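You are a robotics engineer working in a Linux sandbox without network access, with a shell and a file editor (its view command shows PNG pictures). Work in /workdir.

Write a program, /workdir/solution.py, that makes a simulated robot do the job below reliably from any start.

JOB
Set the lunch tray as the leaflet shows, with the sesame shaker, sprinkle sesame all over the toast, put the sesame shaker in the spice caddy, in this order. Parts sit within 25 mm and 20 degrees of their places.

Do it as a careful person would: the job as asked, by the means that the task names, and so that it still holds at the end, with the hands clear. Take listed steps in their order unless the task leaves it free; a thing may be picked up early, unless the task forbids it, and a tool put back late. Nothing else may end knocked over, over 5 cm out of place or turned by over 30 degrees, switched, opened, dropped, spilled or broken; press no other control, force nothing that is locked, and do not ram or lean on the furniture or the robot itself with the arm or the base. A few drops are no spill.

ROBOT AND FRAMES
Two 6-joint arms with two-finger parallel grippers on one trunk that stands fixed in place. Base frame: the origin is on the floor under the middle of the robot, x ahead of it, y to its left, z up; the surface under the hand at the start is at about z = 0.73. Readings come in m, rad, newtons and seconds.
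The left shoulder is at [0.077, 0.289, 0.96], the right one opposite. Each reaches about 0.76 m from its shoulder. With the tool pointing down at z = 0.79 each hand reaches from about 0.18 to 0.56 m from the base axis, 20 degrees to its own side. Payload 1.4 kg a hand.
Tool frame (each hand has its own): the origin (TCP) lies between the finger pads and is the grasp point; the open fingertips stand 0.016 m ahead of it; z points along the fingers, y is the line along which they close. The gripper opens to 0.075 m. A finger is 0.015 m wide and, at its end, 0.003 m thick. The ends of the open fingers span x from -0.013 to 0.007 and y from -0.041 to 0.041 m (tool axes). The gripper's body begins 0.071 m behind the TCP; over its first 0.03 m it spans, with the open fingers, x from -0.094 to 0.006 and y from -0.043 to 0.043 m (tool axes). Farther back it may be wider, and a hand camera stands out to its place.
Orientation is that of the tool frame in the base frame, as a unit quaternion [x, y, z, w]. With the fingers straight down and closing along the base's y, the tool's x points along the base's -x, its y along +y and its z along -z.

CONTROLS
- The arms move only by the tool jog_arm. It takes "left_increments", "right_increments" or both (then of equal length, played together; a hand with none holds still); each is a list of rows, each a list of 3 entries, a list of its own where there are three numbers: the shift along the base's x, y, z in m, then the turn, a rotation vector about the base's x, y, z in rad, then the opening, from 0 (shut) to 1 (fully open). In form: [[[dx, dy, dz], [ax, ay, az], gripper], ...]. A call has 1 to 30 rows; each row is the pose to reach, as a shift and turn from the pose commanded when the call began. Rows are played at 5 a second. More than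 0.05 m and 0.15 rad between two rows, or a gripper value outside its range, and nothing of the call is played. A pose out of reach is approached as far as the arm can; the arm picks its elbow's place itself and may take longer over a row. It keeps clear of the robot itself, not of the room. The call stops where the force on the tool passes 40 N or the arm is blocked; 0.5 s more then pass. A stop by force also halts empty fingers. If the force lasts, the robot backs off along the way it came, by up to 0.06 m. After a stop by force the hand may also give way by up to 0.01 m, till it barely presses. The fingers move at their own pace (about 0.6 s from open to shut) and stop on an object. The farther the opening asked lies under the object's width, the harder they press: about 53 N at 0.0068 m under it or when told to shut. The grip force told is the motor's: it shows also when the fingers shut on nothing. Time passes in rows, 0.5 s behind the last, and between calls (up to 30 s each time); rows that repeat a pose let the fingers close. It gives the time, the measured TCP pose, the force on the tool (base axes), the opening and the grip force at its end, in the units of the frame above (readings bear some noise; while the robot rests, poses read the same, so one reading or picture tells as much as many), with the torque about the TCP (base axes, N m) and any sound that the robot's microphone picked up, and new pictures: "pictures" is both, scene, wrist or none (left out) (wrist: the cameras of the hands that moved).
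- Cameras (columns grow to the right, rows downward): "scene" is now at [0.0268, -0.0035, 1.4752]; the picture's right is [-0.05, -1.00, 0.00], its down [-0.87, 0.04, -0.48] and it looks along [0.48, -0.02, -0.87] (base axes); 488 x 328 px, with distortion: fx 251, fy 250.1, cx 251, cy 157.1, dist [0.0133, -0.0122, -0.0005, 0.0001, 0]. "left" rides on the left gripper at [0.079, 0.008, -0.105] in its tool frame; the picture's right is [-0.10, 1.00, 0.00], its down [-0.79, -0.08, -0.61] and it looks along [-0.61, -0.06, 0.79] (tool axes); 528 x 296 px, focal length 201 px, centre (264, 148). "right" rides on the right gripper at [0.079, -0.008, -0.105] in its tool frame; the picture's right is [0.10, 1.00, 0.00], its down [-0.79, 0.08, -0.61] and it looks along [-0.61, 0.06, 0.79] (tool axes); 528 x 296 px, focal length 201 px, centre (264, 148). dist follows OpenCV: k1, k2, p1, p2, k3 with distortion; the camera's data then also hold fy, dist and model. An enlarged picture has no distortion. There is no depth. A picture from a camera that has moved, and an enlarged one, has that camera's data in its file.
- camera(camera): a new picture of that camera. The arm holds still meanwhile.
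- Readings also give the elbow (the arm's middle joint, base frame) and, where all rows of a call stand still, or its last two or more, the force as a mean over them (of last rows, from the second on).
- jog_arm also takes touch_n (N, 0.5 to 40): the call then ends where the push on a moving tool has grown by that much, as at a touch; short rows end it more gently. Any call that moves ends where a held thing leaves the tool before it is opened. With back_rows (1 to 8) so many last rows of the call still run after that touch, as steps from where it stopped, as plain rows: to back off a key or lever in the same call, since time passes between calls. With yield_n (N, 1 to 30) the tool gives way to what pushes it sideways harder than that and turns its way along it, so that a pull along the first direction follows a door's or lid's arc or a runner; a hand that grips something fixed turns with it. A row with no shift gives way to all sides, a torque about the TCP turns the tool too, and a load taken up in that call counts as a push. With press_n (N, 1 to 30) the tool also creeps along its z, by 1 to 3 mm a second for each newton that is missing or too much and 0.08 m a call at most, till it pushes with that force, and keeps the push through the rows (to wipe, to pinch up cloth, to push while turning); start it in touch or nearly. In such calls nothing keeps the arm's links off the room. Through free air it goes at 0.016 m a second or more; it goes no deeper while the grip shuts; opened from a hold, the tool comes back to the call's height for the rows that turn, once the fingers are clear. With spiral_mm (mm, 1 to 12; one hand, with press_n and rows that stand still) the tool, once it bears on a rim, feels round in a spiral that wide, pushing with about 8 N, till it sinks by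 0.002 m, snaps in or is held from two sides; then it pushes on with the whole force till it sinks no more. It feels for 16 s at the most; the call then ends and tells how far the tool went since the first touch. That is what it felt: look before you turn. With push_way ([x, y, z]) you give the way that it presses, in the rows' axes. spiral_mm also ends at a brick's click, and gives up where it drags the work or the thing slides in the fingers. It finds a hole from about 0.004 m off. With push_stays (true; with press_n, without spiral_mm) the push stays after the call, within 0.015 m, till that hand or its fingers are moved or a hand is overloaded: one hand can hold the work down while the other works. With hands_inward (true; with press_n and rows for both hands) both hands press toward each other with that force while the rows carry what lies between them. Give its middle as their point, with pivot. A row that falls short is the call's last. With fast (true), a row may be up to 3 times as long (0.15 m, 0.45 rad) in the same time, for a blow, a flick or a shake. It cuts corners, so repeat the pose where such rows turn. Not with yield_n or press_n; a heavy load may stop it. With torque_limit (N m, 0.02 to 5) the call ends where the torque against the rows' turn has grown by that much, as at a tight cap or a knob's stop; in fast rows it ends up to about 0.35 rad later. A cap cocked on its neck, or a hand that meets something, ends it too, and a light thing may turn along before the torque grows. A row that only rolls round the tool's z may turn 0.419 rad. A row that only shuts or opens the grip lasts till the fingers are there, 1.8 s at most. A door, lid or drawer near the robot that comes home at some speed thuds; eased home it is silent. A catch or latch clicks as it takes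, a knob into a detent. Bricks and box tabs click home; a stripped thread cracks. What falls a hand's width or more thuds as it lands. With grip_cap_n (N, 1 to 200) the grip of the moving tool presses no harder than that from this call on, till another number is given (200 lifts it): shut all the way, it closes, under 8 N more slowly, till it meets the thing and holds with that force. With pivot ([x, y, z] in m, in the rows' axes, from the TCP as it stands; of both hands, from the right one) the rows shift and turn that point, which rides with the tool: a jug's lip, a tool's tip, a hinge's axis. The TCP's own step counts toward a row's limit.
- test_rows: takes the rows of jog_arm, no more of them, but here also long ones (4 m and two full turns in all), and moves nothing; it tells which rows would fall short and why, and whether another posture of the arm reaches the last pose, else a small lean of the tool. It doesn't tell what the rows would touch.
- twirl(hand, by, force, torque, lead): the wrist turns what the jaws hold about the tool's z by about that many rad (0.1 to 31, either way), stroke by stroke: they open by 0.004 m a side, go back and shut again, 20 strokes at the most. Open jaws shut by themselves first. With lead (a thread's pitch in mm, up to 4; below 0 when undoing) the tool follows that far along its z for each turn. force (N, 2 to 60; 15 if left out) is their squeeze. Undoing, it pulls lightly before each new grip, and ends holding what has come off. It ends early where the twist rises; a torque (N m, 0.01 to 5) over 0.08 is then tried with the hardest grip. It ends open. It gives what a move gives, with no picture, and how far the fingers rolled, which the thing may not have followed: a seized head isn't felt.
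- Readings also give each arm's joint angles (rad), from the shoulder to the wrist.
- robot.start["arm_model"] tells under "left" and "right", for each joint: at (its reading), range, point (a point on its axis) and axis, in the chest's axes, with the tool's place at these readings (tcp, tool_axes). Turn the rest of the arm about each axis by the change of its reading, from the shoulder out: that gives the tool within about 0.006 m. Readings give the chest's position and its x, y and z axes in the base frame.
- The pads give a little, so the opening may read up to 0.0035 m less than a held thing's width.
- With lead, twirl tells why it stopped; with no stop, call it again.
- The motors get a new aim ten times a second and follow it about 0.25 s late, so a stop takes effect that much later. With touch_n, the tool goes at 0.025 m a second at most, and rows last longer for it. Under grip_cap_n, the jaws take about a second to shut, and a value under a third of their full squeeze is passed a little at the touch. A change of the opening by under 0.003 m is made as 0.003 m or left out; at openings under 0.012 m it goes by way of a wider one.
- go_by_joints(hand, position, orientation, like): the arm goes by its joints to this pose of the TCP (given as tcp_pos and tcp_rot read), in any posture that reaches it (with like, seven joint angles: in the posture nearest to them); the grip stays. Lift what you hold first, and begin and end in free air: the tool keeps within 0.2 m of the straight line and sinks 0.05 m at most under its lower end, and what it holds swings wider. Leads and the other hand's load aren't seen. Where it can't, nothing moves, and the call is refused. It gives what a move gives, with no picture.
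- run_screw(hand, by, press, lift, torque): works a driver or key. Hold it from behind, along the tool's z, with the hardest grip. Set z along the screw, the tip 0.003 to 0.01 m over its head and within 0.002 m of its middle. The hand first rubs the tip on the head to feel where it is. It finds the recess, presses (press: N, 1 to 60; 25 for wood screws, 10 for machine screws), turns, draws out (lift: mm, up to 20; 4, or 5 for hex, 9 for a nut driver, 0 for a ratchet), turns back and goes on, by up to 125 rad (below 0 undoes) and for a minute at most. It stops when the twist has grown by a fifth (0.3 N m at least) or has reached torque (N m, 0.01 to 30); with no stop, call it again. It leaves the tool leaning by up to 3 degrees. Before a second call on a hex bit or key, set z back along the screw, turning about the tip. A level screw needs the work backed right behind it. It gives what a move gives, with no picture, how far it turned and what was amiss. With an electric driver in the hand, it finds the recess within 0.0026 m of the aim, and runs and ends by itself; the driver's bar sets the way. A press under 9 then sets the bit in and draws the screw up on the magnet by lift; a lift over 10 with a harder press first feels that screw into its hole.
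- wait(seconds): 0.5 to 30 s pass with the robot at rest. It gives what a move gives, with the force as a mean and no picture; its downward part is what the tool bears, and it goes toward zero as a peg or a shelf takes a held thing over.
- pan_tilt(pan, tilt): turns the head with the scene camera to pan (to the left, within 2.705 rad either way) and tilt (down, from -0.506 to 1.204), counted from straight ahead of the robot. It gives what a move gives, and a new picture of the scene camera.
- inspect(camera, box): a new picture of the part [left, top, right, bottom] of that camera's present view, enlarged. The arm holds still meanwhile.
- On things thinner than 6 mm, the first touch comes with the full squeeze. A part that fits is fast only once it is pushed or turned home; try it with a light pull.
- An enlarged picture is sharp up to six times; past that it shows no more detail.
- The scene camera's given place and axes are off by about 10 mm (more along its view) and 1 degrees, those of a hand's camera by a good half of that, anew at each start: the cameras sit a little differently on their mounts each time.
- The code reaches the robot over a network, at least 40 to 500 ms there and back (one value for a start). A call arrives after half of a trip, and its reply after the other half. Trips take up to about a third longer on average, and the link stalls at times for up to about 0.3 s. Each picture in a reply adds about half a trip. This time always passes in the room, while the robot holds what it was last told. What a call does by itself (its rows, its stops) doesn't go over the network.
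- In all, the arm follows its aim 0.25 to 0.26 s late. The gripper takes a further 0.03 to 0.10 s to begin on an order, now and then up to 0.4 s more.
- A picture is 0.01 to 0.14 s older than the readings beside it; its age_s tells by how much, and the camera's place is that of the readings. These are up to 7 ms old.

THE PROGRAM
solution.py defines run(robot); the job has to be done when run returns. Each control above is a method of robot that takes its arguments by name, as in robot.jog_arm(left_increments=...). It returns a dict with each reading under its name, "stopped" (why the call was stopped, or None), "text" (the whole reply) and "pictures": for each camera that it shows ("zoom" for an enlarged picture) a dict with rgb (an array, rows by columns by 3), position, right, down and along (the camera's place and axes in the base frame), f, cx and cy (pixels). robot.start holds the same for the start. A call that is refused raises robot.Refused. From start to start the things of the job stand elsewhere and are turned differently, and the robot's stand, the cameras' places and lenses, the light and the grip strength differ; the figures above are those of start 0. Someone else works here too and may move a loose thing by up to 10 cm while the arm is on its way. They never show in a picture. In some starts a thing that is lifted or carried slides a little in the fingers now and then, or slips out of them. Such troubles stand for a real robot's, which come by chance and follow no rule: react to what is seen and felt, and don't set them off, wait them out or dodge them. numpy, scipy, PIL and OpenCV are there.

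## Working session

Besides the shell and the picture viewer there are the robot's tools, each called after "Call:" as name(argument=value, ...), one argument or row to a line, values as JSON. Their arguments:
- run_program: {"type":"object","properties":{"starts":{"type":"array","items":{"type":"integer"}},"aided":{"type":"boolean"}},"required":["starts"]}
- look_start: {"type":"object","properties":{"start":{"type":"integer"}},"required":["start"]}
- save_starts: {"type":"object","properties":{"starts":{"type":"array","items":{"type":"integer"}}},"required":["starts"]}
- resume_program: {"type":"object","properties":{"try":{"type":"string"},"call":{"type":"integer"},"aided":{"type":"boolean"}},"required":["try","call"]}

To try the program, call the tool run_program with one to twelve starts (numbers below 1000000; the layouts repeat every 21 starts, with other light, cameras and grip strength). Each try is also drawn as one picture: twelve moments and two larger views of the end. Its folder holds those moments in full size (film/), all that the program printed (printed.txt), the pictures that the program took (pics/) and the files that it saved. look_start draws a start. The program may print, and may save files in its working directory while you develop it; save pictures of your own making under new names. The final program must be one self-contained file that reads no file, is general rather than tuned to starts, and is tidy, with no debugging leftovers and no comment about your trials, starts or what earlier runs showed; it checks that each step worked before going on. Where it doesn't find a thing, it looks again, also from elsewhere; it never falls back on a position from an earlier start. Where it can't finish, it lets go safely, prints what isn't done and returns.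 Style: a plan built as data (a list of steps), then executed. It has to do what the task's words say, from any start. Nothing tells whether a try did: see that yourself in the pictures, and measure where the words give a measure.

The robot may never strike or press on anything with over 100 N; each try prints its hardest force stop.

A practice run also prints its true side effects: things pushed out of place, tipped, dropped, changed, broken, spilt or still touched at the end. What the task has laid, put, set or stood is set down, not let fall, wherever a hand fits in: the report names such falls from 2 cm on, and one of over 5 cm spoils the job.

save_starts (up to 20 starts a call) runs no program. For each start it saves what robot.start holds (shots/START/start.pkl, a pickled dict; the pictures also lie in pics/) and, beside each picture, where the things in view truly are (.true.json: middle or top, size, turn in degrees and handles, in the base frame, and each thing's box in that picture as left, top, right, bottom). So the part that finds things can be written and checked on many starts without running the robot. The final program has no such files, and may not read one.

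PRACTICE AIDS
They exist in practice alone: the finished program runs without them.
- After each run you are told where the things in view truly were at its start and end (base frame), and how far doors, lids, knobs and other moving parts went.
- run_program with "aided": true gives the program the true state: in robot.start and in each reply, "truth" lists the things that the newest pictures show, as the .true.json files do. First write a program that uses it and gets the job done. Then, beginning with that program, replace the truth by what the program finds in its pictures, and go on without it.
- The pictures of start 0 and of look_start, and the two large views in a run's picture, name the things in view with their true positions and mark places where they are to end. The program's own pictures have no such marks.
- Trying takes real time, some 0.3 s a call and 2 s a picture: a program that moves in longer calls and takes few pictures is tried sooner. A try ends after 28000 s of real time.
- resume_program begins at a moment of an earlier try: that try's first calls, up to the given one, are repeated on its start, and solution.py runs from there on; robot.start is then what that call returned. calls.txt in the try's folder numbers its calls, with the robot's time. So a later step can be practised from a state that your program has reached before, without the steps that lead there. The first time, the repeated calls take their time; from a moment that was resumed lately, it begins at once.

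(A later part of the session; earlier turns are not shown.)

```bash
cd /workdir && cat src/f_plan.py
```

```text
# ---------------------------------------------------------------- keeping clear

SAFE_HEIGHT = TABLE + 0.15
PAD_X = -0.001


def finger_points(width):
    levels = [0.016, 0.006, -0.004, -0.017, -0.03, -0.043, -0.056, -0.075]
    x0, x1, thick = (np.interp(np.negative(levels), -FINGER[:, 0], column) for column in FINGER.T[1:])
    return np.array([[x, side * (width / 2 + t), z] for z, a, b, t in zip(levels, x0, x1, thick)
                     for x in np.linspace(a, b, int((b - a) / 0.018) + 2) for side in (-1, 1)])


def hand_balls(arm, q):
    """Centres and radii of balls round the gripper's body, its camera, the wrist and the forearm."""
    tools, joints, axes = arm.links(q)
    body = grid([-0.078, -0.055, -0.031, -0.008], [-0.028, 0.0, 0.028], [-0.088])
    stalk = [[0.025, 0, -0.112], [0.05, 0, -0.112], [0.087, 0.008 * SIDE[arm.hand], -0.115], [-0.044, 0, -0.125]]
    motor = SIDE[arm.hand] * axes[:, 4]
    links = np.stack([joints[:, 4], joints[:, 4] + 0.04 * motor, joints[:, 4] + 0.07 * motor, joints[:, 3],
                      0.7 * joints[:, 3] + 0.3 * joints[:, 2]], 1)
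    radii = np.r_[[0.023] * len(body), 0.018, 0.018, 0.027, 0.042, 0.046, 0.044, 0.042, 0.056, 0.05]
    return np.concatenate([apply(tools, np.vstack([body, stalk])), links], 1), radii


def thing_points(name):
    """Points round the foot and the top of a thing, in its own frame."""
    if name in HULLS:
        return HULLS[name]
    rings = [oblong(s.half_x, s.half_y, s.corner, z, s.x) for s in SOLIDS[name] for z in (0.0, s.top)]
    return np.unique(np.vstack(rings).round(4), axis=0)


def offsets(points, poses, near):
    """For each solid: which of the points are near it, how far they are beside it, and how far above it."""
    for name, pose in poses.items():
        local = (points - pose[:3, 3]).astype(np.float32) @ pose[:3, :3].astype(np.float32)
        for s in SOLIDS[name]:
            x, y, above = abs(local[:, 0] - s.x) - s.half_x, abs(local[:, 1] - s.y) - s.half_y, local[:, 2] - s.top
            which = np.flatnonzero((x < near) & (y < near) & (above < near))
            x, y = x[which] + s.corner, y[which] + s.corner
            beside = np.hypot(np.maximum(x, 0), np.maximum(y, 0)) + np.minimum(np.maximum(x, y), 0) - s.corner
            yield which, abs(beside + s.wall / 2) - s.wall / 2 if s.wall else beside, above[which]


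def clearance(points, poses, radii=0.0, most=0.03):
    """The least distance between each set of balls (sets x balls x 3) and the table or any thing."""
    flat = points.reshape(-1, 3)
    distance = flat[:, 2] - TABLE
    for which, beside, above in offsets(flat, poses, most + np.max(radii)):
        distance[which] = np.minimum(distance[which], np.maximum(beside, above))
    return np.minimum((distance.reshape(points.shape[:-1]) - radii).min(-1), most)


def rise_needed(points, poses, radii=0.0, margin=0.012):
    """How far each set of balls has to rise to pass over everything with a margin."""
    flat, room = points.reshape(-1, 3), np.broadcast_to(radii, points.shape[:-1]).ravel() + margin
    rise = TABLE + room - flat[:, 2]
    for which, beside, above in offsets(flat, poses, room.max() + 0.05):
        rise[which] = np.maximum(rise[which], np.where(beside < room[which], room[which] - above, -1.0))
    return rise.reshape(points.shape[:-1]).max(-1)


def hand_clearance(arm, q, width, poses, touching=None):
    """The hand's clearance at these joint angles; only its fingers may come to the thing that it is touching."""
    others = {name: pose for name, pose in poses.items() if name != touching}
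    points = finger_points(width)
    fingers = apply(arm.tool_at(q), points) + np.outer(0.006 * ramp(points[:, 2], -0.03, 0.0), UP)
    centres, radii = hand_balls(arm, q)
    return np.minimum(clearance(fingers, others), clearance(centres, poses, radii))


def lift_needed(arm, name, grip, things, poses, margin=0.012, guess=0.04):
    """How far each pose of a held thing has to rise, at a guess by that much, till it and the hand are clear."""
    carried = np.vstack([thing_points(name), apply(grip, finger_points(HOLDS[name].width))])
    centres, radii = hand_balls(arm, arm.joints(shifted(things, guess * UP) @ grip)[0])
    return np.maximum(rise_needed(apply(things, carried), poses, margin=margin),
                      rise_needed(centres - guess * UP, poses, radii, margin - 0.002))


# ---------------------------------------------------------------- routes

def way_back(tools):
    """The shift that draws each hand back and raises it by 1."""
    way = UP - 2 * tools[..., :3, 2] * (tools[..., 2:3, 2] < -0.3)
    return way / way[..., 2:]


def raised(arm, q, height=SAFE_HEIGHT, inward=0.0):
    """Joint angles with the hand drawn back till all of it is over that height, as far as the joints allow."""
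    tool = arm.tool_at(q)
    centres, radii = hand_balls(arm, q[None])
    rise = max(height - min(tool[2, 3] - 0.02, (centres[0, :, 2] - radii).min()), 0.0)
    out = unit((tool[:3, 3] - shoulder(arm.hand)) * [1, 1, 0])
    q = arm.joints(shifted(tool, rise * way_back(tool) - inward * out))[0]
    return np.clip(q, JOINT_LOW + [0.1, 0.1, 0.5, 0.1, 0.1, 0.1], JOINT_HIGH - 0.1)


def route(arm, goal, poses, width):
    """Stops that take the empty hand up, across and down to the goal's joint angles without touching anything."""
    best = (np.inf, None)
    for extra, pull_first, pull_last in product((0.0, 0.05), (0.0, 0.08, 0.2), (0.0, 0.08, 0.2)):
        first = [raised(arm, arm.q, SAFE_HEIGHT + extra * (k > 0), pull_first * (k > 0)) for k in range(2)]
        last = [raised(arm, goal, SAFE_HEIGHT + extra * (k < 1), pull_last * (k < 1)) for k in range(2)]
        stops = [arm.q, *first, *last, goal]
        room = hand_clearance(arm, joint_line(*stops[1:-1]), width, poses).min()
        cost = abs(np.diff(stops, axis=0)).max(1).sum() - 200 * room
        if room > 0.004 and cost < best[0]:
            best = (cost, stops)
        if room >= 0.03:
            break
    if best[1] is None:
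        raise Trouble("no clear way for the hand")
    return best[1]


def carry_route(arm, name, grip, start, goal, poses):
    """Joint angles that carry an upright thing from over start to over goal as low as the things between allow.

    Returns the cost, the joint angles and the heights over start and goal; None where there is no such way.
    """
    t = np.linspace(0, 1, 41)
    chord = goal[:3, 3] - start[:3, 3]
    side = np.cross(UP, chord) / (np.linalg.norm(chord[:2]) + 1e-6)
    spin = wrap(yaw_of(goal) - yaw_of(start))
    ways = [(0.0, 0.0)] + [(size * sign, size * sign * skew) for size in (0.05, 0.1, 0.17) for sign in (-1, 1)
                           for skew in (0.0, -0.6, 0.6)]
    best = None
    for angle, (bow, skew) in product((spin, spin - 2 * np.pi * np.sign(spin)), ways):
        bulge = bow * np.sin(np.pi * t) + skew * np.sin(2 * np.pi * t)
        things = frame(start[:3, 3] + np.outer(t, chord) + np.outer(bulge, side), about(2, yaw_of(start) + t * angle))
        things[:, 2, 3] = TABLE
        if arm.joints(shifted(things, 0.04 * UP) @ grip)[1].min() < -0.1:
            continue
        rise = lift_needed(arm, name, grip, things, poses)
        rise[[0, -1]] = np.maximum(rise[[0, -1]], np.array([start[2, 3], goal[2, 3]]) - TABLE + 0.012)
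        length = np.linalg.norm(np.diff(things[:, :3, 3], axis=0), axis=1).sum() + 0.1 * abs(angle)
        rise = np.max(rise - 0.5 * np.maximum(abs(t[:, None] - t) * length - 0.02, 0), 1)
        q, room = arm.joints(shifted(things, np.outer(rise, UP)) @ grip)
        cost = 0.25 * length + 3 * rise.max() + 3 * rise.mean() + max(0.15 - room.min(), 0)
        if room.min() > SPARE / 2 and abs(np.diff(q, axis=0)).max() < 0.4 and (best is None or cost < best[0]):
            best = (cost, q, TABLE + rise[[0, -1]])
    return best


def swing_route(arm, name, grip, start, goal, poses):
    """Joint angles that tip a held thing from one posture to another, clear of all else; None if there are none."""
    things = arm.tool_at(np.linspace(start, goal, 25)) @ inverse(grip)
    rise = np.maximum(lift_needed(arm, name, grip, things, poses, 0.016, 0.0), 0)
    rise = np.max(rise - 0.008 * np.maximum(abs(np.arange(25)[:, None] - np.arange(25)) - 1, 0), 1)
    q, room = arm.joints(shifted(things, np.outer(rise, UP)) @ grip)
    tilts = tilt_of(things)
    return joint_line(start, *q, goal) if room.min() > 0 and tilts.max() < tilts[[0, -1]].max() + 0.05 else None


# ---------------------------------------------------------------- grips

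TILTS = np.radians([0, 12, -12, 24, -24, 33, -33, 41, -41, 47, -47, 52, -52, 56, -56])


def grips_for(name):
    """Tool poses in the thing's frame, and what each costs for not being square to it."""
    hold, grips, costs = HOLDS[name], [], []
    for point, lean, tilt, flip in product(hold.points, hold.leans, TILTS, (0.0, np.pi)):
        square = about(0, lean - hold.flare)
        rotation = square @ about(1, tilt) @ about(2, flip) @ DOWN
        lowest = max(((square.T @ rotation) @ [x, 0, FINGER[0, 0]])[2] for x in FINGER[0, 1:3])
        centre = ((square.T @ rotation) @ [PAD_X, 0, FINGER[0, 0]])[2]
        reach = hold.depth + (centre - lowest) * (hold.depth < 0.005)
        tip = point + reach * (square @ -UP if hold.flare or hold.depth < 0.005 else rotation[:, 2])
        grips.append(frame(tip - rotation @ [PAD_X, 0, FINGER[0, 0]], rotation))
        costs.append(0.5 * tilt ** 2 + 2 * abs(lean) + 10 * np.linalg.norm(np.subtract(point, hold.points[0])))
    return np.array(grips), np.array(costs)


def spins_of(name):
    return frame(rotation=about(2, np.arange(HOLDS[name].spins) * 2 * np.pi / HOLDS[name].spins))


def standoff(name, thing, tools):
    """The tool poses drawn back from a grip till the fingertips are clear over the thing."""
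    rise = thing[2, 3] + SOLIDS[name][0].top + 0.035 - tools[..., 2, 3]
    way = np.cross(tools[..., :3, 1], np.cross(UP, tools[..., :3, 1])) if HOLDS[name].width < 0.015 else way_back(tools)
    return shifted(tools, way * (rise / way[..., 2])[..., None])


def release_width(name):
    return min(max(HOLDS[name].width + 0.009, 0.013), HOLDS[name].opening)


def release_pose(name, thing, grips):
    """The tool poses that hold a thing at its place, or as little over it as keeps the fingertips off the floor."""
    lowest = apply(grips, finger_points(release_width(name)))[..., 2].min(-1)
    return shifted(thing @ grips, np.maximum(-lowest, 0)[..., None] * UP)


def grip_costs(arm, name, thing, tools, width, poses, spare=SPARE):
    """What it costs to come down to each tool pose at a thing, by the room to joint limits and to other things."""
    shape, tools = tools.shape[:-2], tools.reshape(-1, 4, 4)
    (q, room), (q_over, room_over) = arm.joints(tools), arm.joints(standoff(name, thing, tools))
    room = np.minimum(room, room_over)
    costs, able = np.full(len(tools), np.inf), np.flatnonzero(room > spare)
    if len(able):
        poses = dict(poses, **{name: thing})
        free = np.minimum(*[hand_clearance(arm, joints[able], width, poses, name) for joints in (q, q_over)])
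        costs[able] = np.where(free > 0.1 * spare - 0.003, 3 * ramp(free, 0.014, 0.0) ** 2 + 2 * ramp(room[able], 0.3, 0.0) ** 2, np.inf)
    return costs.reshape(shape)


def cocked(name, rotation):
    """The turn of a thing about its grip point that shutting fingers give it when they come askew by that much."""
    point = frame(HOLDS[name].points[0])
    return point @ frame(rotation=turn(rotation)) @ inverse(point)


def righted(arm, name, grip, pose, poses):
    """An upright pose near that of a held thing, clear of all else, with the way there; None if there is none."""
    start, level = arm.joints(pose @ grip)[0], upright(pose)
    level[2, 3] = TABLE
    offsets = grid(*[np.linspace(-0.16, 0.16, 9)] * 2, [0.0])
    things = (shifted(level, offsets)[:, None] @ frame(rotation=about(2, np.linspace(-1.2, 1.2, 7)))).reshape(-1, 4, 4)
    things = shifted(things, np.outer(lift_needed(arm, name, grip, things, poses), UP))
    q, room = arm.joints(things @ grip)
    costs = abs(q - start).max(1) + 10 * things[:, 2, 3] + np.where(room > 2 * SPARE, ramp(room, 0.3, 0.0), np.inf)
    for k in np.argsort(costs)[:min(np.isfinite(costs).sum(), 8)]:
        way = swing_route(arm, name, grip, start, q[k], poses)
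        if way is not None:
            return things[k], way
    return None


class Choice(NamedTuple):
    """How to take a thing: the tool's pose in its frame, and how the thing turns as the fingers shut."""
    cost: float
    arm: Arm
    grip: np.ndarray
    cock: np.ndarray


def choose_grip(arms, name, start, goal, poses, further=None):
    """The cheapest way to both take the thing at start and set it at goal; None if there is none.

    further(arm, grip) is what a grip costs for the work between the two.
    """
    grips, costs = grips_for(name)
    spins, options = spins_of(name), []
    standing = {other: pose for other, pose in poses.items() if other != name}
    others = without(poses, name)
    yaws = np.arange(len(spins)) * 2 * np.pi / len(spins)
    turning = 0.15 * abs(wrap(yaw_of(goal) - yaw_of(start) + yaws - yaws[:, None]))
    for arm, askew in product(arms, HOLDS[name].askew):
        cock = spins @ cocked(name, askew) @ inverse(spins)
        take = grip_costs(arm, name, start, start @ (cock @ spins)[:, None] @ grips, HOLDS[name].opening, standing)
        leave = grip_costs(arm, name, goal, release_pose(name, goal, spins[:, None] @ grips), release_width(name), others)
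        total = take[:, None] + leave + turning[..., None] + costs + 20 * np.linalg.norm(askew)
        for g in np.flatnonzero(np.isfinite(total).any((0, 1))) if further else []:
            total[..., g] += further(arm, grips[g])
        for k in np.argsort(total, None)[np.arange(16) ** 2 % total.size]:
            i, j, g = np.unravel_index(k, total.shape)
            if np.isfinite(total[i, j, g]):
                options.append((Choice(total[i, j, g], arm, spins[i] @ grips[g], cock[i]), goal @ spins[j] @ inverse(spins[i])))
    for choice, end in sorted(options, key=lambda option: option[0].cost):
        lifted = (start @ choice.cock,)
        if tilt_of(start @ choice.cock) > 0.2:
            lifted = righted(choice.arm, name, choice.grip, start @ choice.cock, others)
        way = lifted and carry_route(choice.arm, name, choice.grip, upright(lifted[0]), end, others)
        if way:
            return choice._replace(cost=choice.cost + way[0])
    return None


def free_spots(name, poses):
    """Points of the table and the tray where a thing can stand well clear of all else."""
    spots = grid(np.arange(0.24, 0.62, 0.02), np.arange(-0.56, 0.50, 0.02), [TABLE])
    spots[:, 2] = [floor_under(spot, poses) for spot in spots]
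    radius = np.linalg.norm(thing_points(name)[:, :2], axis=1).max() + 0.016
    foot = lathe(*[(r, 0.003) for r in np.linspace(0, radius, 8)])[::3]
    return spots[clearance(spots[:, None] + foot, without(poses, name)) > 0.002]


def floor_under(point, poses):
    """The height of what a thing with its middle at that point stands on."""
    for name in ("caddy", "tray"):
        floor = SOLIDS[name][0]
        if name in poses and np.all(abs(apply(inverse(poses[name]), point)[:2]) < floor[:2]):
            return TABLE + floor.top
    return TABLE


def spread_out(spots, count, spacing=0.05):
    """The first spots of a list that keep some distance from each other."""
    chosen = []
    for spot in spots:
        if len(chosen) < count and all(np.linalg.norm(spot - other) > spacing for other in chosen):
            chosen.append(spot)
    return chosen


def choose_relay(arms, name, goal, poses, further=None):
    """A free pose that one grip can bring the thing to, and another from there to its goal; None if there is none."""
    start, options = poses[name], []
    spots = free_spots(name, poses)
    spots = spots[np.argsort(np.linalg.norm(spots[:, :2] - (goal[:2, 3] + [0.36, -0.1]) / 2, axis=1))]
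    yaws = yaw_of(start) + np.array([0.0, 0.5, -0.5] if SHAPES[name].period else [0.0])
    for spot, yaw in product(spread_out(spots, 40), yaws):
        pose = frame(spot, about(2, yaw))
        first = choose_grip(arms, name, start, pose, poses)
        second = first and choose_grip(arms, name, pose, goal, dict(without(poses, name), **{name: pose}), further)
        if second:
            options.append((first[0] + second[0], pose))
        if len(options) == 5:
            break
    return min(options, key=lambda option: option[0])[1] if options else None


def sight_cost(arm, grip):
    """What a grip on the straw costs for the view that the hand's camera has of its tip."""
    camera = grip @ arm.mount
    tip = inverse(camera)[:3, 3]
    return (np.linalg.norm(camera[:2, 3]) / camera[2, 3]) ** 2 if -0.68 < tip[1] / tip[2] < -0.2 else np.inf


# ---------------------------------------------------------------- tipping the shaker

DRY_TIP, LEAST_TIP, MOST_TIP = np.radians([106, 118, 132])
MOUTH = np.array([0.0, 0.0, 0.086])
LEAD = np.array([0.015, 0.0, 0.0])
INWARD = 0.8  # seeds bounce, so the aim lies nearer to the toast's middle than the spot does
TOAST_SPOTS = np.array([(0.035 * x, 0.032 * y, 0.02) for x, y in (
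    (-1, -1), (1, -1), (1, 1), (-1, 1), (-1, 0), (0, -1), (1, 0), (0, 1), (0, 0))])


def tipped(toast, spots, tips, heading, spin):
    """The shaker's poses that strew seeds on each of the toast's spots, tipped by each of the tips.

    It tips toward heading and is turned by spin about its own axis; for columns of these there are rows of poses.
    """
    rotations = about(2, heading) @ about(1, tips) @ about(2, spin)
    mouths = apply(toast, spots * [INWARD, INWARD, 1]) - about(2, heading) @ LEAD
    return frame(mouths - rotations @ MOUTH, rotations)


def cleared(arm, grip, shakers, poses):
    """The shaker's poses raised till it and the hand are clear of everything."""
    flat = shakers.reshape(-1, 4, 4)
    rise = lift_needed(arm, "shaker", grip, flat, without(poses, "shaker"), 0.018, 0.07)
    return shifted(flat, np.outer(rise, UP)).reshape(shakers.shape)


def choose_pour(arm, grip, poses):
    """The cheapest way to tip the shaker over the toast: its cost, and its heading and spin."""
    ways = np.array(list(product(np.arange(36) * np.pi / 18, repeat=2)))
    spots = np.tile(TOAST_SPOTS[:4], (2, 1))
    shakers = tipped(poses["toast"], spots, np.repeat([MOST_TIP, DRY_TIP], 4), ways[:, :1], ways[:, 1:])
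    q, room = arm.joints(shifted(shakers, 0.07 * UP) @ grip)
    able = (room.min(1) > 0) & (np.ptp(q, axis=1).max(1) < 1.3)
    if not able.any():
        return np.inf, None
    shakers = cleared(arm, grip, shakers[able], poses)
    room = arm.joints(shakers @ grip)[1].min(1)
    fall = apply(shakers[:, :4], [MOUTH])[..., 0, 2] - apply(poses["toast"], spots[:4])[:, 2]
    costs = np.where((room > SPARE) & (fall.max(1) < 0.12), 40 * fall.mean(1) + 2 * ramp(room, 0.3, 0.0) ** 2, np.inf)
    return costs.min(), ways[able][np.argmin(costs)]
```

```bash
cd /workdir && cat src/a_base.py src/b_things.py
```

```text
"""Sets a school lunch tray as its leaflet shows, sprinkles sesame on the toast, stows the shaker."""
from itertools import product
from typing import Callable, NamedTuple

import cv2
import numpy as np
from scipy.linalg import block_diag
from scipy.optimize import least_squares
from scipy.spatial.transform import Rotation

# ---------------------------------------------------------------- geometry

TABLE = 0.73
UP = np.array([0.0, 0.0, 1.0])
DOWN = np.diag([-1.0, 1.0, -1.0])
SIDE = {"left": 1.0, "right": -1.0}


class Trouble(Exception):
    """Something isn't as expected; the step has to start again from a fresh look."""


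def turn(vector):
    return Rotation.from_rotvec(vector).as_matrix()


def rotvec(matrix):
    return Rotation.from_matrix(matrix).as_rotvec()


def about(axis, angle):
    """Rotation matrices about the x (0), y (1) or z (2) axis, for one angle or an array of them."""
    angle = np.asarray(angle, float)
    m = np.zeros(angle.shape + (3, 3))
    i, j = (axis + 1) % 3, (axis + 2) % 3
    m[..., axis, axis] = 1.0
    m[..., i, i] = m[..., j, j] = np.cos(angle)
    m[..., j, i] = np.sin(angle)
    m[..., i, j] = -np.sin(angle)
    return m


def frame(position=(0.0, 0.0, 0.0), rotation=np.eye(3)):
    """Homogeneous transforms, for one pose or arrays of them."""
    position, rotation = np.asarray(position, float), np.asarray(rotation, float)
    m = np.zeros(np.broadcast_shapes(position.shape[:-1], rotation.shape[:-2]) + (4, 4))
    m[..., :3, :3], m[..., :3, 3], m[..., 3, 3] = rotation, position, 1.0
    return m


def inverse(pose):
    back = np.swapaxes(pose[..., :3, :3], -1, -2)
    return frame(-(back @ pose[..., :3, 3:])[..., 0], back)


def apply(pose, points):
    return np.asarray(points) @ np.swapaxes(pose[..., :3, :3], -1, -2) + (
        pose[..., None, :3, 3] if pose.ndim > 2 else pose[:3, 3])


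def shifted(pose, vector):
    return frame(pose[..., :3, 3] + vector, pose[..., :3, :3])


def nudged(pose, twist):
    """The pose shifted by twist[:3] and turned about its own origin by twist[3:] (base axes)."""
    return frame(pose[:3, 3] + twist[:3], turn(twist[3:]) @ pose[:3, :3])


def gap(start, end):
    """The twist that nudges start onto end."""
    return np.r_[end[:3, 3] - start[:3, 3], rotvec(end[:3, :3] @ start[:3, :3].T)]


def yaw_of(pose):
    return np.arctan2(pose[1, 0], pose[0, 0])


def tilt_of(pose):
    return np.arccos(np.clip(pose[..., 2, 2], -1, 1))


def upright(pose):
    """The pose turned the shortest way till its z is vertical."""
    axis = np.cross(pose[:3, 2], UP)
    return nudged(pose, np.r_[0, 0, 0, axis * tilt_of(pose) / max(np.linalg.norm(axis), 1e-9)])


def looseness(shift, rise, tilt, spin, lever=(0.0, 0.0, 0.0)):
    """The covariance of a pose that may shift, and turn about a point at that lever from its origin."""
    carry = np.eye(6)
    carry[:3, 3:] = np.cross(np.eye(3), lever)
    return carry @ np.diag(np.maximum([shift, shift, rise, tilt, tilt, spin], 1e-5) ** 2) @ carry.T


def wrap(angle, period=2 * np.pi):
    return (angle + period / 2) % period - period / 2


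def unit(vector):
    return vector / np.linalg.norm(vector, axis=-1, keepdims=True)


def ramp(value, low, high):
    return np.clip((value - low) / (high - low), 0.0, 1.0)


def circle(radius, z, count=72, x=0.0):
    a = np.arange(count) * 2 * np.pi / count
    return np.c_[x + radius * np.cos(a), radius * np.sin(a), np.full(count, z)]


def lathe(*profile):
    return np.vstack([circle(radius, z) for radius, z in profile])


def oblong(half_x, half_y, corner, z, x=0.0):
    """Points round a rectangle with rounded corners."""
    a = np.linspace(0, np.pi / 2, 7)
    arc = np.c_[half_x - corner + corner * np.cos(a), half_y - corner + corner * np.sin(a)]
    t = np.linspace(0, 1, 6, endpoint=False)
    quarter = np.vstack([arc, np.c_[t * (half_x - corner), np.full(6, half_y)],
                         np.c_[np.full(6, half_x), t * (half_y - corner)]])
    flat = np.vstack([quarter * sign for sign in ((1, 1), (-1, 1), (-1, -1), (1, -1))])
    return np.c_[flat[:, 0] + x, flat[:, 1], np.full(len(flat), z)]


def grid(xs, ys, zs):
    return np.stack(np.meshgrid(xs, ys, zs), -1).reshape(-1, 3).astype(float)


# ---------------------------------------------------------------- the things

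TRAY_FLOOR = 0.004
CADDY_FLOOR = 0.005
HANDLE_X = -0.020
MILK_TOP = 0.072
HOLE_RADIUS = 0.00375
STRAW_RADIUS = 0.0028
SEAT = 0.003


class Shape:
    """What a thing looks like, in its own frame (origin under its middle).

    outlines: (colour, points) whose convex hull is seen as an edge of that colour.
    probes:   (colour, weight, points at one height) that tell it from everything else.
    period:   the turn after which it looks the same; None for round things.
    """

    def __init__(self, outlines, probes, period=None, needs=0.5, hides=True):
        self.outlines, self.probes, self.period, self.needs, self.hides = outlines, probes, period, needs, hides
        self.points = np.vstack([points for _, points in outlines])


def disc(radius, z):
    return lathe(*[(r, z) for r in np.linspace(0.2, 1, 5) * radius])


def line(x0, x1, y, z):
    return grid(np.linspace(x0, x1, 40), np.atleast_1d(y), [z])


SHAPES = {
    "tray": Shape(
        [("yellow", np.vstack([oblong(0.180, 0.140, 0.028, 0.016), oblong(0.178, 0.138, 0.026, 0.0)]))],
        [("yellow", 1.0, oblong(0.174, 0.134, 0.02, 0.016)), ("yellow", -1.0, oblong(0.190, 0.150, 0.03, 0.016))],
        np.pi, needs=0.4, hides=False),
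    "leaflet": Shape(
        [("pale", np.vstack([grid([-0.21, 0.21], [0.0], [0.0]), grid([-0.21, 0.21], [0.12], [0.265])]))],
        [("pale", 0.5, line(-0.2, 0.2, 0.008, 0.0)), ("pale", -0.5, line(-0.2, 0.2, -0.008, 0.0)),
         ("pale", 0.5, grid([-0.203, 0.203], [0.02], [0.044])), ("pale", -0.5, grid([-0.218, 0.218], [0.02], [0.044]))],
        2 * np.pi),
    "plate": Shape(
        [("pale", lathe((0.094, 0.020), (0.0933, 0.017)))],
        [("pale", 1.0, circle(0.090, 0.020)), ("pale", -1.0, circle(0.104, 0.012))], needs=0.45),
    "toast": Shape(
        [("crumb", oblong(0.061, 0.056, 0.012, 0.020))],
        [("pale", -1.0, oblong(0.056, 0.051, 0.008, 0.020)), ("pale", 1.0, oblong(0.067, 0.062, 0.040, 0.018))],
        np.pi, needs=0.3, hides=False),
    "bowl": Shape(
        [("pale", lathe((0.056, 0.057), (0.049, 0.020), (0.032, 0.0)))],
        [("pale", 0.5, circle(0.054, 0.057)), ("red", 0.5, disc(0.036, 0.042)), ("pale", -0.5, circle(0.066, 0.05))]),
    "salad": Shape(
        [("pale", lathe((0.044, 0.035), (0.0345, 0.005)))],
        [("pale", 1.0, circle(0.041, 0.035)), ("pale", -0.8, circle(0.053, 0.03)), ("red", -1.0, disc(0.03, 0.035)),
         ("blue", -3.0, disc(0.035, 0.035))]),
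    "milk": Shape(
        [("carton", np.vstack([oblong(0.027, 0.027, 0.001, z) for z in (0.0, 0.072)])), ("blue", circle(0.008, 0.072))],
        [("blue", 0.5, circle(0.0065, 0.072)), ("pale", 0.3, circle(0.014, 0.072)), ("blue", -0.3, circle(0.014, 0.072)),
         ("pale", 0.3, oblong(0.024, 0.024, 0.001, 0.072)), ("pale", -0.3, oblong(0.031, 0.031, 0.001, 0.072))],
        np.pi / 2),
    "mandarin": Shape(
        [("orange", lathe((0.012, 0.039), (0.0205, 0.0353), (0.0246, 0.0295), (0.027, 0.020), (0.0246, 0.0105),
                          (0.0205, 0.0047), (0.012, 0.0)))],
        [("orange", 1.0, lathe((0.015, 0.022), (0.021, 0.022))), ("orange", -1.0, circle(0.036, 0.022))]),
    "jelly": Shape(
        [("cup", lathe((0.026, 0.0335), (0.018, 0.0))), ("purple", circle(0.0085, 0.0335))],
        [("purple", 0.4, disc(0.006, 0.034)), ("pale", 0.3, circle(0.013, 0.034)), ("purple", -0.3, circle(0.013, 0.034)),
         ("purple", 0.3, circle(0.0195, 0.034))]),
    "spoon": Shape(
        [("green", np.vstack([oblong(0.0545, 0.006, 0.004, z, HANDLE_X) for z in (0.001, 0.007)])),
         ("pale", circle(0.016, 0.007) * [1.25, 1, 1] + [0.0555, 0, 0])],
        [("green", 0.7, line(-0.07, 0.03, 0.0, 0.005)), ("green", -0.7, line(-0.07, 0.03, [-0.014, 0.014], 0.005)),
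         ("pale", 0.3, disc(0.012, 0.005) + [0.056, 0, 0])],
        2 * np.pi, hides=False),
    "straw": Shape(
        [("red", lathe((STRAW_RADIUS, 0.0), (STRAW_RADIUS, 0.125)))],
        [probe for z in np.linspace(0.04, 0.12, 6)
         for probe in (("red", 1 / 6, circle(0.0005, z)), ("red", -1 / 6, circle(0.011, z)))]
        + [("red", -0.3, circle(0.0005, 0.14))],
        needs=0.4),
    "shaker": Shape(
        [("collar", lathe((0.0118, 0.086), (0.0118, 0.078)))],
        [("moss", 1.0, circle(0.0108, 0.082)), ("moss", -1.2, circle(0.019, 0.084)), ("moss", -0.7, circle(0.003, 0.085))],
        needs=0.3, hides=False),
    "caddy": Shape(
        [("dark", np.vstack([oblong(0.049, 0.039, 0.008, z) for z in (0.0, 0.020)]))],
        [("dark", 0.5, oblong(0.044, 0.034, 0.006, 0.012)), ("dark", 0.5, oblong(0.025, 0.018, 0.006, 0.012)),
         ("dark", -1.0, oblong(0.062, 0.052, 0.012, 0.012))],
        np.pi, needs=0.4),
}


class Solid(NamedTuple):
    """An upright prism with rounded corners, in its thing's frame; with a wall, only its rim."""
    half_x: float
    half_y: float
    corner: float
    top: float
    wall: float = 0.0
    x: float = 0.0
    y: float = 0.0


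def cylinder(radius, top):
    return [Solid(radius, radius, radius, top)]


SOLIDS = {
    "tray": [Solid(0.180, 0.140, 0.028, TRAY_FLOOR), Solid(0.180, 0.140, 0.028, 0.016, wall=0.007)],
    "leaflet": [Solid(0.215, 0.1, 0.0, 0.09 * (k + 1), y=0.095 + 0.02 * k) for k in range(3)],
    "plate": cylinder(0.094, 0.020),
    "toast": [Solid(0.063, 0.060, 0.012, 0.022)],
    "bowl": cylinder(0.056, 0.057),
    "salad": cylinder(0.044, 0.036),
    "milk": [Solid(0.027, 0.027, 0.001, 0.072)],
    "mandarin": cylinder(0.027, 0.040),
    "jelly": cylinder(0.026, 0.034),
    "spoon": [Solid(0.0755, 0.007, 0.004, 0.008), Solid(0.020, 0.016, 0.016, 0.008, x=0.0555)],
    "rest": [Solid(0.006, 0.016, 0.0, 0.005, x=x) for x in (-0.040, 0.025)],
    "straw": cylinder(0.007, 0.125),
    "holder": cylinder(0.028, 0.030),
    "shaker": cylinder(0.021, 0.086),
    "caddy": [Solid(0.050, 0.040, 0.008, CADDY_FLOOR), Solid(0.050, 0.040, 0.008, 0.022, wall=0.006)],
    "robot": [Solid(0.16, 0.44, 0.0, 0.13)],
}


HULLS = {
    "straw": grid([0.0], [0.0], [0.0, 0.03, 0.06]),
    "shaker": np.vstack([circle(0.021, 0.0, 8), circle(0.021, 0.058, 8), circle(0.012, 0.086, 4)]),
}


class Hold(NamedTuple):
    """How a thing is gripped: at one of some points of its own frame, with the fingers closing along its y."""
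    points: list
    depth: float            # how far the fingertips reach past that point
    width: float
    opening: float
    force: float
    spins: int              # the turns about its axis that leave it the same
    flare: float = 0.0      # how far the gripped wall leans outward
    leans: tuple = (0.0,)   # how far the fingers may lean against the gripped faces
    askew: tuple = ((0, 0, 0),)  # turns by which the open fingers may miss the faces; shutting, they turn the thing
    speed: float = 0.03     # metres per row while it is carried
    sag: float = 0.08       # how far it may have tipped in the fingers since it was last seen
    frail: bool = False     # whether the first touch of a shutting grip would crush it


HOLDS = {
    "plate": Hold([(0, 0.0925, 0.020)], 0.012, 0.003, 0.020, 200, 36, flare=0.3, speed=0.02),
    "bowl": Hold([(0, 0.0545, 0.057)], 0.013, 0.003, 0.020, 200, 24, flare=0.19, speed=0.016),
    "salad": Hold([(0, 0.0425, 0.035)], 0.012, 0.003, 0.016, 200, 24, flare=0.3, speed=0.02,
                  askew=((0, 0, 0), (-0.45, 0, 0), (-0.6, 0, 0))),
    "milk": Hold([(0, 0, 0.050)], 0.014, 0.054, 0.075, 8, 4, askew=((0, 0, 0), (0, 0, 0.22), (0, 0, -0.22))),
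    "mandarin": Hold([(0, 0, 0.021)], 0.011, 0.054, 0.072, 6, 24),
    "jelly": Hold([(0, 0, 0.032)], 0.013, 0.052, 0.070, 6, 24),
    "spoon": Hold([(x, 0, 0.004) for x in (-0.005, -0.018, -0.060)], 0.004, 0.012, 0.026, 25, 1,
                  leans=tuple(np.linspace(-0.72, 0.72, 13))),
    "straw": Hold([(0, 0, 0.108), (0, 0, 0.094)], 0.012, 0.006, 0.026, 200, 24, frail=True),
    "shaker": Hold([(0, 0, 0.052)], 0.014, 0.042, 0.066, 25, 24, sag=0.01),
}


def riders(name, poses):
    """What lies on the named thing or sticks in it."""
    return [rider for rider, carrier in (("toast", "plate"), ("straw", "milk")) if carrier == name
            and rider in poses and name in poses and np.linalg.norm((poses[rider] - poses[name])[:2, 3]) < 0.028]


def without(poses, name):
    """All things but one and its riders."""
    return {other: pose for other, pose in poses.items() if other not in (name, *riders(name, poses))}
```

```bash
cd /workdir && cat src/c_vision.py src/d_arm.py
```

```text
# ---------------------------------------------------------------- pictures

TRAY_HUE = np.array([1.0, 0.81, 0.29])


class View:
    """A picture with its pinhole camera; the camera's frame has x right, y down and z along."""

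    def __init__(self, picture, gains=(1.0, 1.0, 1.0), pose=None):
        self.rgb = np.minimum(picture["rgb"] * np.float32(gains), 255)
        self.given = frame(picture["position"], Rotation.from_matrix(
            np.c_[picture["right"], picture["down"], picture["along"]]).as_matrix())
        self.pose = self.given if pose is None else pose
        self.f, self.centre = picture["f"], np.array([picture["cx"], picture["cy"]]) - 0.5
        self.size = np.array(self.rgb.shape[1::-1])
        self.blocked = np.zeros(self.rgb.shape[:2], np.float32)
        self.layers = {}

    def local(self, points):
        return (np.asarray(points) - self.pose[:3, 3]) @ self.pose[:3, :3]

    def project(self, points):
        p = self.local(points)
        return self.f * p[..., :2] / np.maximum(p[..., 2:], 1e-3) + self.centre

    def rays(self, pixels):
        p = (np.asarray(pixels, float) - self.centre) / self.f
        return unit(np.concatenate([p, np.ones_like(p[..., :1])], -1) @ self.pose[:3, :3].T)

    def on_level(self, pixels, z):
        rays = self.rays(pixels)
        return self.pose[:3, 3] + rays * ((z - self.pose[2, 3]) / rays[..., 2:])

    def mask(self, points, margin=0):
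        """Where the convex hull of the points lies in the picture."""
        mask = np.zeros(self.rgb.shape[:2], np.uint8)
        points = points[self.local(points)[:, 2] > 0.01]
        if len(points) > 2:
            hull = cv2.convexHull(np.round(self.project(points)).astype(np.int32))
            cv2.fillConvexPoly(mask, hull, 1)
            if margin:
                cv2.polylines(mask, [hull], True, 1, 2 * margin)
        return mask.astype(np.float32)

    def block(self, points, margin=3):
        self.blocked = np.maximum(self.blocked, self.mask(points, margin))

    def layer(self, colour):
        """How much each pixel is of that colour, from 0 to 1."""
        if not self.layers:
            r, g, b = np.moveaxis(cv2.GaussianBlur(self.rgb, (0, 0), 0.6) + 3.0, -1, 0)
            gr, br = g / r, b / r
            wood = (abs(gr - 0.70) < 0.05) & (abs(br - 0.42) < 0.08)
            level = np.median(r[wood]) if wood.mean() > 0.02 else 150.0
            near = [cv2.blur(x.astype(np.float32), (int(self.f / 4), int(self.f / 4))) for x in (wood * r, wood)]
            shade = r * (near[1] + 0.02) / (near[0] + 0.02 * level)
            m = self.layers
            m["blue"] = ramp(br, 1.1, 1.4) * ramp(gr, 0.95, 1.1) * ramp(b / g, 1.05, 1.2) * ramp(b, 30, 50)
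            m["purple"] = ramp(b / g, 1.12, 1.35) * ramp(gr, 0.95, 0.82) * ramp(br, 0.7, 0.9)
            m["green"] = ramp(gr, 0.92, 1.2) * ramp(g / b, 1.1, 1.25)
            m["pale"] = ramp(br, 0.53, 0.72) * ramp(r / level, 0.4, 0.55) * ramp(gr, 0.72, 0.8) * (1 - m["green"])
            m["yellow"] = ramp(gr - br, 0.37, 0.47) * ramp(gr, 0.70, 0.75) * ramp(gr, 1.1, 1.02)
            glare = ramp(r, 225, 250)
            m["orange"] = ramp(gr - 0.1 * glare, 0.63, 0.56) * ramp(br - 0.1 * glare, 0.32, 0.22) * ramp(gr - br, 0.17, 0.25)
            m["red"] = ramp(gr, 0.56, 0.42) * ramp(gr - br, 0.27, 0.19) * ramp(br, 0.7, 0.55)
            m["rosy"] = ramp(gr, 0.78, 0.62)
            m["dark"] = ramp(shade, 0.85, 0.65) * ramp(gr, 0.88, 0.8) * ramp(gr, 0.45, 0.52) * ramp(br, 0.2, 0.27)
            m["moss"] = ramp(gr, 0.8, 1.05) * ramp(g / b, 1.1, 1.25) * ramp(r / level, 0.85, 0.6)
            m["collar"] = np.maximum(m["green"], ramp(np.maximum(r, g) / level, 0.25, 0.15))
            m["crumb"] = 1 - m["pale"]
            m["carton"] = np.minimum(m["pale"] + m["blue"], 1)
            m["cup"] = np.minimum(m["pale"] + m["purple"], 1)
        return self.layers[colour]

    def plan_view(self, image, z, corner, shape, cell):
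        """The image as it would lie on the level z: rows along the base's y, columns along its x."""
        k = np.array([[self.f, 0, self.centre[0]], [0, self.f, self.centre[1]], [0, 0, 1]])
        plane = np.c_[[cell, 0, 0], [0, cell, 0], np.r_[corner, z] - self.pose[:3, 3]]
        return cv2.warpPerspective(image, k @ self.pose[:3, :3].T @ plane, tuple(shape),
                                   flags=cv2.INTER_LINEAR | cv2.WARP_INVERSE_MAP)


def sample(image, pixels, outside=0.0):
    pixels = np.asarray(pixels, np.float32)
    flat = pixels.reshape(-1, pixels.shape[-2], 2)
    values = cv2.remap(image, flat, None, cv2.INTER_LINEAR, borderValue=outside)
    return values.reshape(pixels.shape[:-1] + image.shape[2:])


def stitch(tiles):
    """One picture from enlarged parts of one camera's view."""
    f = tiles[0]["f"]
    spans = np.array([np.array([-t["cx"], -t["cy"], t["rgb"].shape[1] - t["cx"], t["rgb"].shape[0] - t["cy"]])
                      * f / t["f"] for t in tiles])
    low = spans[:, :2].min(0)
    size = (spans[:, 2:].max(0) - low).astype(int)
    rgb = np.zeros((size[1], size[0], 3), np.uint8)
    for t in tiles:
        k = f / t["f"]
        move = np.array([[k, 0, k * (0.5 - t["cx"]) - low[0] - 0.5], [0, k, k * (0.5 - t["cy"]) - low[1] - 0.5]])
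        cv2.warpAffine(t["rgb"], move, tuple(size), rgb, cv2.INTER_LINEAR, cv2.BORDER_TRANSPARENT)
    return dict(tiles[0], rgb=rgb, f=f, cx=-low[0], cy=-low[1])


def white_balance(picture):
    """Gains that give the tray its usual hue."""
    rgb = picture["rgb"].reshape(-1, 3).astype(float) + 1
    hue = rgb / rgb[:, :1]
    tray = (hue[:, 1] - hue[:, 2] > 0.44) & (abs(hue[:, 1] - 0.81) < 0.1) & (rgb[:, 0] > 100) & (rgb[:, 0] < 250)
    return TRAY_HUE / np.median(hue[tray], 0) if tray.sum() > 500 else np.ones(3)


def specks(plan):
    """Where a picture of the toast shows small spots that are darker or bluer than what is round them."""
    smooth = cv2.GaussianBlur(plan, (0, 0), 0.8)
    ground = cv2.medianBlur(np.clip(smooth, 0, 255).astype(np.uint8), 13).astype(np.float32)
    contrast = np.maximum(ground[..., 0] - smooth[..., 0], smooth[..., 2] - ground[..., 2]) / (ground[..., 0] + 10)
    return np.argwhere((contrast > 0.1) & (contrast == cv2.dilate(contrast, np.ones((3, 3)))))[:, ::-1]


def sticks_out(view, milk):
    """Whether a straw is seen to stand in the milk's hole."""
    leans = np.linspace(-0.2, 0.2, 17)
    ways = grid(leans, leans, [1.0])[:, None] * np.linspace(0.008, 0.045, 12)[:, None]
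    return sample(view.layer("rosy"), view.project(apply(milk, ways + MILK_TOP * UP))).mean(1).max() > 0.55


def detect(view, name, low, high, z, yaws=None):
    """How well the best upright pose of a thing with its middle between two corners matches, and that pose."""
    shape = SHAPES[name]
    radius = max(np.linalg.norm(points[:, :2], axis=1).max() for _, _, points in shape.probes)
    cell = 0.005 if radius > 0.15 else 0.0025
    reach = int(radius / cell) + 2
    corner = np.asarray(low) - reach * cell
    size = ((np.asarray(high) - low) / cell).astype(int) + 2 * reach + 1
    free = 1 - view.blocked
    plans = [[view.plan_view(image, z + points[0, 2], corner, size, cell) for image in (view.layer(colour) * free, free)]
             for colour, _, points in shape.probes]
    if yaws is None:
        yaws = [0.0] if shape.period is None else np.arange(0, shape.period, 2.0 / reach)
    best = (-np.inf, None)
    for yaw in yaws:
        total = 0.0
        for (plan, shown), (_, weight, points) in zip(plans, shape.probes):
            cells = np.round(points @ about(2, yaw).T / cell).astype(int) + reach
            kernel = np.zeros((2 * reach + 1,) * 2, np.float32)
            np.add.at(kernel, (cells[:, 1], cells[:, 0]), 1 / len(points))
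            match, share = (cv2.matchTemplate(image, kernel, cv2.TM_CCORR) for image in (plan, shown))
            total = total + weight * match / np.maximum(0.8 * share + 0.2, 0.6 if weight > 0 else 0.0)
        _, score, _, at = cv2.minMaxLoc(total)
        if score > best[0]:
            best = (score, frame(np.r_[low + np.array(at) * cell, z], about(2, yaw)))
    return best


def outline(view, points, spacing=5.0, most=70):
    """Points on the seen edge of a convex body, with their outward directions in the picture."""
    points = points[view.local(points)[:, 2] > 0.02]
    if len(points) < 3:
        return np.zeros((0, 3)), np.zeros((0, 2))
    pixels = view.project(points)
    ring = cv2.convexHull(pixels.astype(np.float32), returnPoints=False).ravel()
    ahead = np.roll(ring, -1)
    steps = pixels[ahead] - pixels[ring]
    lengths = np.linalg.norm(steps, axis=1) + 1e-9
    ends = np.cumsum(lengths)
    along = np.linspace(0, ends[-1], int(np.clip(ends[-1] / spacing, 16, 1500)), endpoint=False)
    k = np.searchsorted(ends, along, "right")
    share = 1 - (ends[k] - along) / lengths[k]
    found = points[ring[k]] + share[:, None] * (points[ahead[k]] - points[ring[k]])
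    normals = steps[k] @ [[0, -1], [1, 0]] / lengths[k, None]
    pixels = view.project(found)
    inside = np.flatnonzero(np.all((pixels > 4) & (pixels < view.size - 5), 1))
    inside = inside[::len(inside) // most + 1]
    return found[inside], normals[inside]


def visible_edges(view, poses, names):
    """(name, colour, points, normals) of each outline, without what the robot or a nearer thing hides."""
    edges, hidden = [], view.blocked
    order = sorted(poses, key=lambda n: np.inf if n == "tray" else np.linalg.norm(
        apply(poses[n], SHAPES[n].points).mean(0) - view.pose[:3, 3]))
    for name in order:
        for colour, points in SHAPES[name].outlines if name in names else []:
            found, normals = outline(view, apply(poses[name], points))
            if len(found):
                free = sample(hidden, view.project(found)) < 0.5
                if free.sum() > 3:
                    edges.append((name, colour, found[free], normals[free]))
        if SHAPES[name].hides:
            hidden = np.maximum(hidden, view.mask(apply(poses[name], SHAPES[name].points), 2))
    return edges


def find_edges(view, colour, points, normals, reach):
    """How far out along each normal the colour ends (pixels), and how clearly."""
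    steps = np.arange(-reach - 3, reach + 3.1, 0.5)
    pixels = view.project(points)
    profile = sample(view.layer(colour), pixels[:, None] + steps[:, None] * normals[:, None])
    drop = (profile[:, 1:-11] + profile[:, 3:-9] - profile[:, 9:-3] - profile[:, 11:-1]) / 2
    k = np.argmax(drop * np.exp(-0.5 * (steps[6:-6] / reach) ** 2), 1)
    offset, clarity = steps[6:-6][k], drop[np.arange(len(k)), k]
    fine = np.arange(-3, 3.1, 0.5)
    rgb = sample(view.rgb, pixels[:, None] + (offset[:, None] + fine)[..., None] * normals[:, None])
    change = rgb[:, -3:].mean(1) - rgb[:, :3].mean(1)
    slope = np.maximum(np.einsum("nkc,nc->nk", np.diff(rgb, axis=1), change), 0) ** 2
    offset = offset + slope @ (fine[1:] - 0.25) / (slope.sum(1) + 1e-9)
    return offset, clarity * (sample(view.blocked, pixels + offset[:, None] * normals, 1.0) < 0.5)


def align(view, poses, span):
    """Turns the view's camera by up to span (rad) so that the known things lie on their edges."""
    edges = visible_edges(view, poses, [n for n in poses if n != "leaflet"])
    steps = np.linspace(-span, span, 2 * int(span / 0.012) + 1)
    turns = grid(steps, steps, steps[::3] - steps[::3].mean())
    matrices, score = turn(turns), -2.0 * np.sum((turns / span) ** 2, 1)
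    for _, colour, points, normals in edges:
        p = view.local(points[::2]) @ matrices
        pixels = view.f * p[..., :2] / np.maximum(p[..., 2:], 1e-3) + view.centre
        layer = cv2.GaussianBlur(view.layer(colour), (0, 0), 1.5)
        seen = sample(view.blocked, pixels, 1.0) < 0.5
        score += (seen * (sample(layer, pixels - 3 * normals[::2]) - sample(layer, pixels + 3 * normals[::2]))).sum(1)
    view.pose = view.pose @ frame(rotation=matrices[np.argmax(score)])


def fit(view, poses, spreads, camera=None, reaches=(8, 5, 3, 2, 2)):
    """Moves the things, and the camera if it has a prior, till the outlines lie on the picture's edges.

    spreads gives, for each thing to use, how far its pose may be off (the covariance of a twist);
    camera is (expected pose, 6 x 6 covariance). Returns the new poses, the share of each outline that
    was found and the number of its points in view, and the information that the picture gave on the camera.
    """
    poses, first, names = dict(poses), dict(poses), list(spreads)
    column = {name: 6 + 6 * k for k, name in enumerate(names)}
    size = 6 + 6 * len(names)
    prior = block_diag(np.zeros((6, 6)), *[np.linalg.inv(spreads[name]) for name in names])
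    expected, trust = (view.pose, np.eye(6) * 1e14) if camera is None else (camera[0], np.linalg.inv(camera[1]))
    for reach in reaches:
        blocks, seen = [], {name: np.zeros(2) for name in names}
        for name, colour, points, normals in visible_edges(view, poses, names):
            offset, clarity = find_edges(view, colour, points, normals, reach)
            seen[name] += np.sum((clarity > 0.25) & (abs(offset) < 1.5)), len(points)
            p = view.local(points)
            pull = view.f / p[:, 2:] * np.c_[normals, -np.sum(normals * p[:, :2], 1) / p[:, 2]] @ view.pose[:3, :3].T
            rows = np.zeros((len(points), size))
            rows[:, :6] = -np.c_[pull, np.cross(points - view.pose[:3, 3], pull)]
            rows[:, column[name]:column[name] + 6] = np.c_[pull, np.cross(points - poses[name][:3, 3], pull)]
            blocks.append((rows, offset, ramp(clarity, 0.15, 0.45)))
        back = prior @ np.concatenate([np.zeros(6)] + [gap(poses[n], first[n]) for n in names])
        step = np.zeros(size)
        for scale in (reach, reach / 2, reach / 3, reach / 4):
            normal, right = prior.copy(), back.copy()
            for rows, offset, weight in blocks:
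                weight = weight / (1 + ((offset - rows @ step) / max(scale, 0.7)) ** 2) ** 2
                mean, share = weight @ rows, 1 / (weight.sum() + 10.0)  # blur widens a whole outline alike
                normal += rows.T @ (rows * weight[:, None]) - share * np.outer(mean, mean)
                right += rows.T @ (offset * weight) - share * mean * (weight @ offset)
            shown = normal[:6, :6] - normal[:6, 6:] @ np.linalg.solve(normal[6:, 6:], normal[6:, :6])
            normal[:6, :6] += trust
            right[:6] += trust @ gap(view.pose, expected)
            step = np.linalg.solve(normal, right)
        view.pose = nudged(view.pose, step[:6])
        for name in names:
            poses[name] = nudged(poses[name], step[column[name]:column[name] + 6])
    return poses, {name: (hits / max(count, 1), count) for name, (hits, count) in seen.items()}, shown


# ---------------------------------------------------------------- the robot's build

OPENING = 0.075
WRIST_TO_TCP = np.array([0.044, 0.0, 0.1665])
UPPER_ARM, FOREARM, FOREARM_BEND, WRIST_LINK = 0.264, 0.25224, 0.2402, 0.074
JOINT_LOW = np.array([-2.583, -1.536, 0.035, -1.536, 0.035, -2.059])
JOINT_HIGH = np.array([3.019, 2.059, 3.054, 1.536, 3.107, 2.059])
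FINGERTIP = np.array([0.005, 0.0017, 0.016])
# A finger's sections: z, x from, x to, thickness.
FINGER = np.array([[0.016, -0.008, 0.006, 0.003], [-0.004, -0.020, 0.007, 0.007], [-0.056, -0.094, 0.009, 0.026],
                   [-0.075, -0.094, 0.009, 0.029]])


def shoulder(hand):
    return np.array([0.06, 0.3 * SIDE[hand], 0.96])


def chain(hand, joints):
    """The tool's pose, and a point on each joint's axis with that axis, for any array of joint angles."""
    s, q = SIDE[hand], np.moveaxis(np.asarray(joints, float), -1, 0)
    links = (([0, 0, 0], 2, -s, q[0]), ([0.02, 0, 0], 1, 1, q[1]), ([0, 0, UPPER_ARM], 1, 1, q[2]),
             ([-0.06, 0, 0.245], 1, 1, q[3]), ([0, 0, WRIST_LINK], 0, -s, q[4] - np.pi / 2), ([0, 0, 0], 2, -s, q[5]))
    pose, points, axes = frame(shoulder(hand)), [], []
    for offset, axis, sign, angle in links:
        pose = pose @ frame(offset, about(axis, sign * angle))
        points.append(pose[..., :3, 3])
        axes.append(sign * pose[..., :3, axis])
    return pose @ frame(WRIST_TO_TCP), np.stack(points, -2), np.stack(axes, -2)


def joints_for(hand, tool):
    """Joint angles for tool poses, and the room (rad) that is left to the nearest limit; below 0 is out of reach."""
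    s, rotation = SIDE[hand], tool[..., :3, :3]
    wrist = tool[..., :3, 3] - rotation @ WRIST_TO_TCP - shoulder(hand)
    azimuth = np.arctan2(wrist[..., 1], wrist[..., 0])
    local = about(2, -azimuth) @ rotation
    pitch = np.arctan2(local[..., 0, 2], local[..., 2, 2]) % (2 * np.pi)
    out = np.hypot(wrist[..., 0], wrist[..., 1]) - 0.02 - WRIST_LINK * np.sin(pitch)
    up = wrist[..., 2] - WRIST_LINK * np.cos(pitch)
    stretch = (out ** 2 + up ** 2 - UPPER_ARM ** 2 - FOREARM ** 2) / (2 * UPPER_ARM * FOREARM)
    bend = np.arccos(np.clip(stretch, -1, 1))
    lift = np.arctan2(out, up) - np.arctan2(FOREARM * np.sin(bend), UPPER_ARM + FOREARM * np.cos(bend))
    joints = np.stack([-s * azimuth, lift, bend + FOREARM_BEND, pitch - lift - bend - FOREARM_BEND,
                       np.pi / 2 + s * np.arcsin(np.clip(local[..., 1, 2], -1, 1)),
                       -s * np.arctan2(local[..., 1, 0], local[..., 1, 1])], -1)
    room = np.minimum(joints - JOINT_LOW, JOINT_HIGH - joints).min(-1)
    return joints, np.minimum(room, 1.5 * (0.97 - stretch))


def finger_corners(width, side):
    return np.array([[x, side * (width / 2 + y), z] for z, x0, x1, thick in FINGER for x in (x0, x1) for y in (0, thick)])


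BODY_CORNERS = grid([-0.094, 0.009], [-0.045, 0.045], [-0.071, -0.105])


def fingertips_in(view):
    """The pixels of the two open fingers' tips, seen against the tray."""
    warmth = cv2.GaussianBlur(view.rgb[..., 0] - view.rgb[..., 2], (0, 0), 0.8)
    fingers = cv2.morphologyEx((warmth < 0.33 * np.median(warmth)).astype(np.uint8), cv2.MORPH_OPEN, np.ones((2, 2)))
    _, parts = cv2.connectedComponents(fingers)
    tips = []
    for half in np.array_split(np.arange(view.size[0]), 2):
        foot = parts[-3, half]
        if not foot.any():
            return None
        v, u = np.nonzero(parts == np.bincount(foot[foot > 0]).argmax())
        top = v <= v.min() + 2
        tips.append([u[top].mean(), v.min() + 2.5 - top.sum() / (v == v.min() + 2).sum()])
    return np.array(tips)


def fit_mount(view, tool, width):
    """The camera's true pose on the hand, from where it sees the fingertips; None if they aren't seen."""
    pixels = fingertips_in(view)
    if pixels is None:
        return None
    given = inverse(tool) @ view.given
    tips = np.array([(FINGERTIP + [0, width / 2, 0]) * [1, side, 1] for side in (-1, 1)])
    spread = np.array([0.008, 0.008, 0.008, 0.01, 0.01, 0.01])

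    def misfit(twist):
        view.pose = nudged(given, twist)
        return np.r_[(view.project(tips) - pixels).ravel() / 0.7, twist / spread]

    result = least_squares(misfit, np.zeros(6), x_scale=spread)
    return nudged(given, result.x) if result.cost < 40 else None
```

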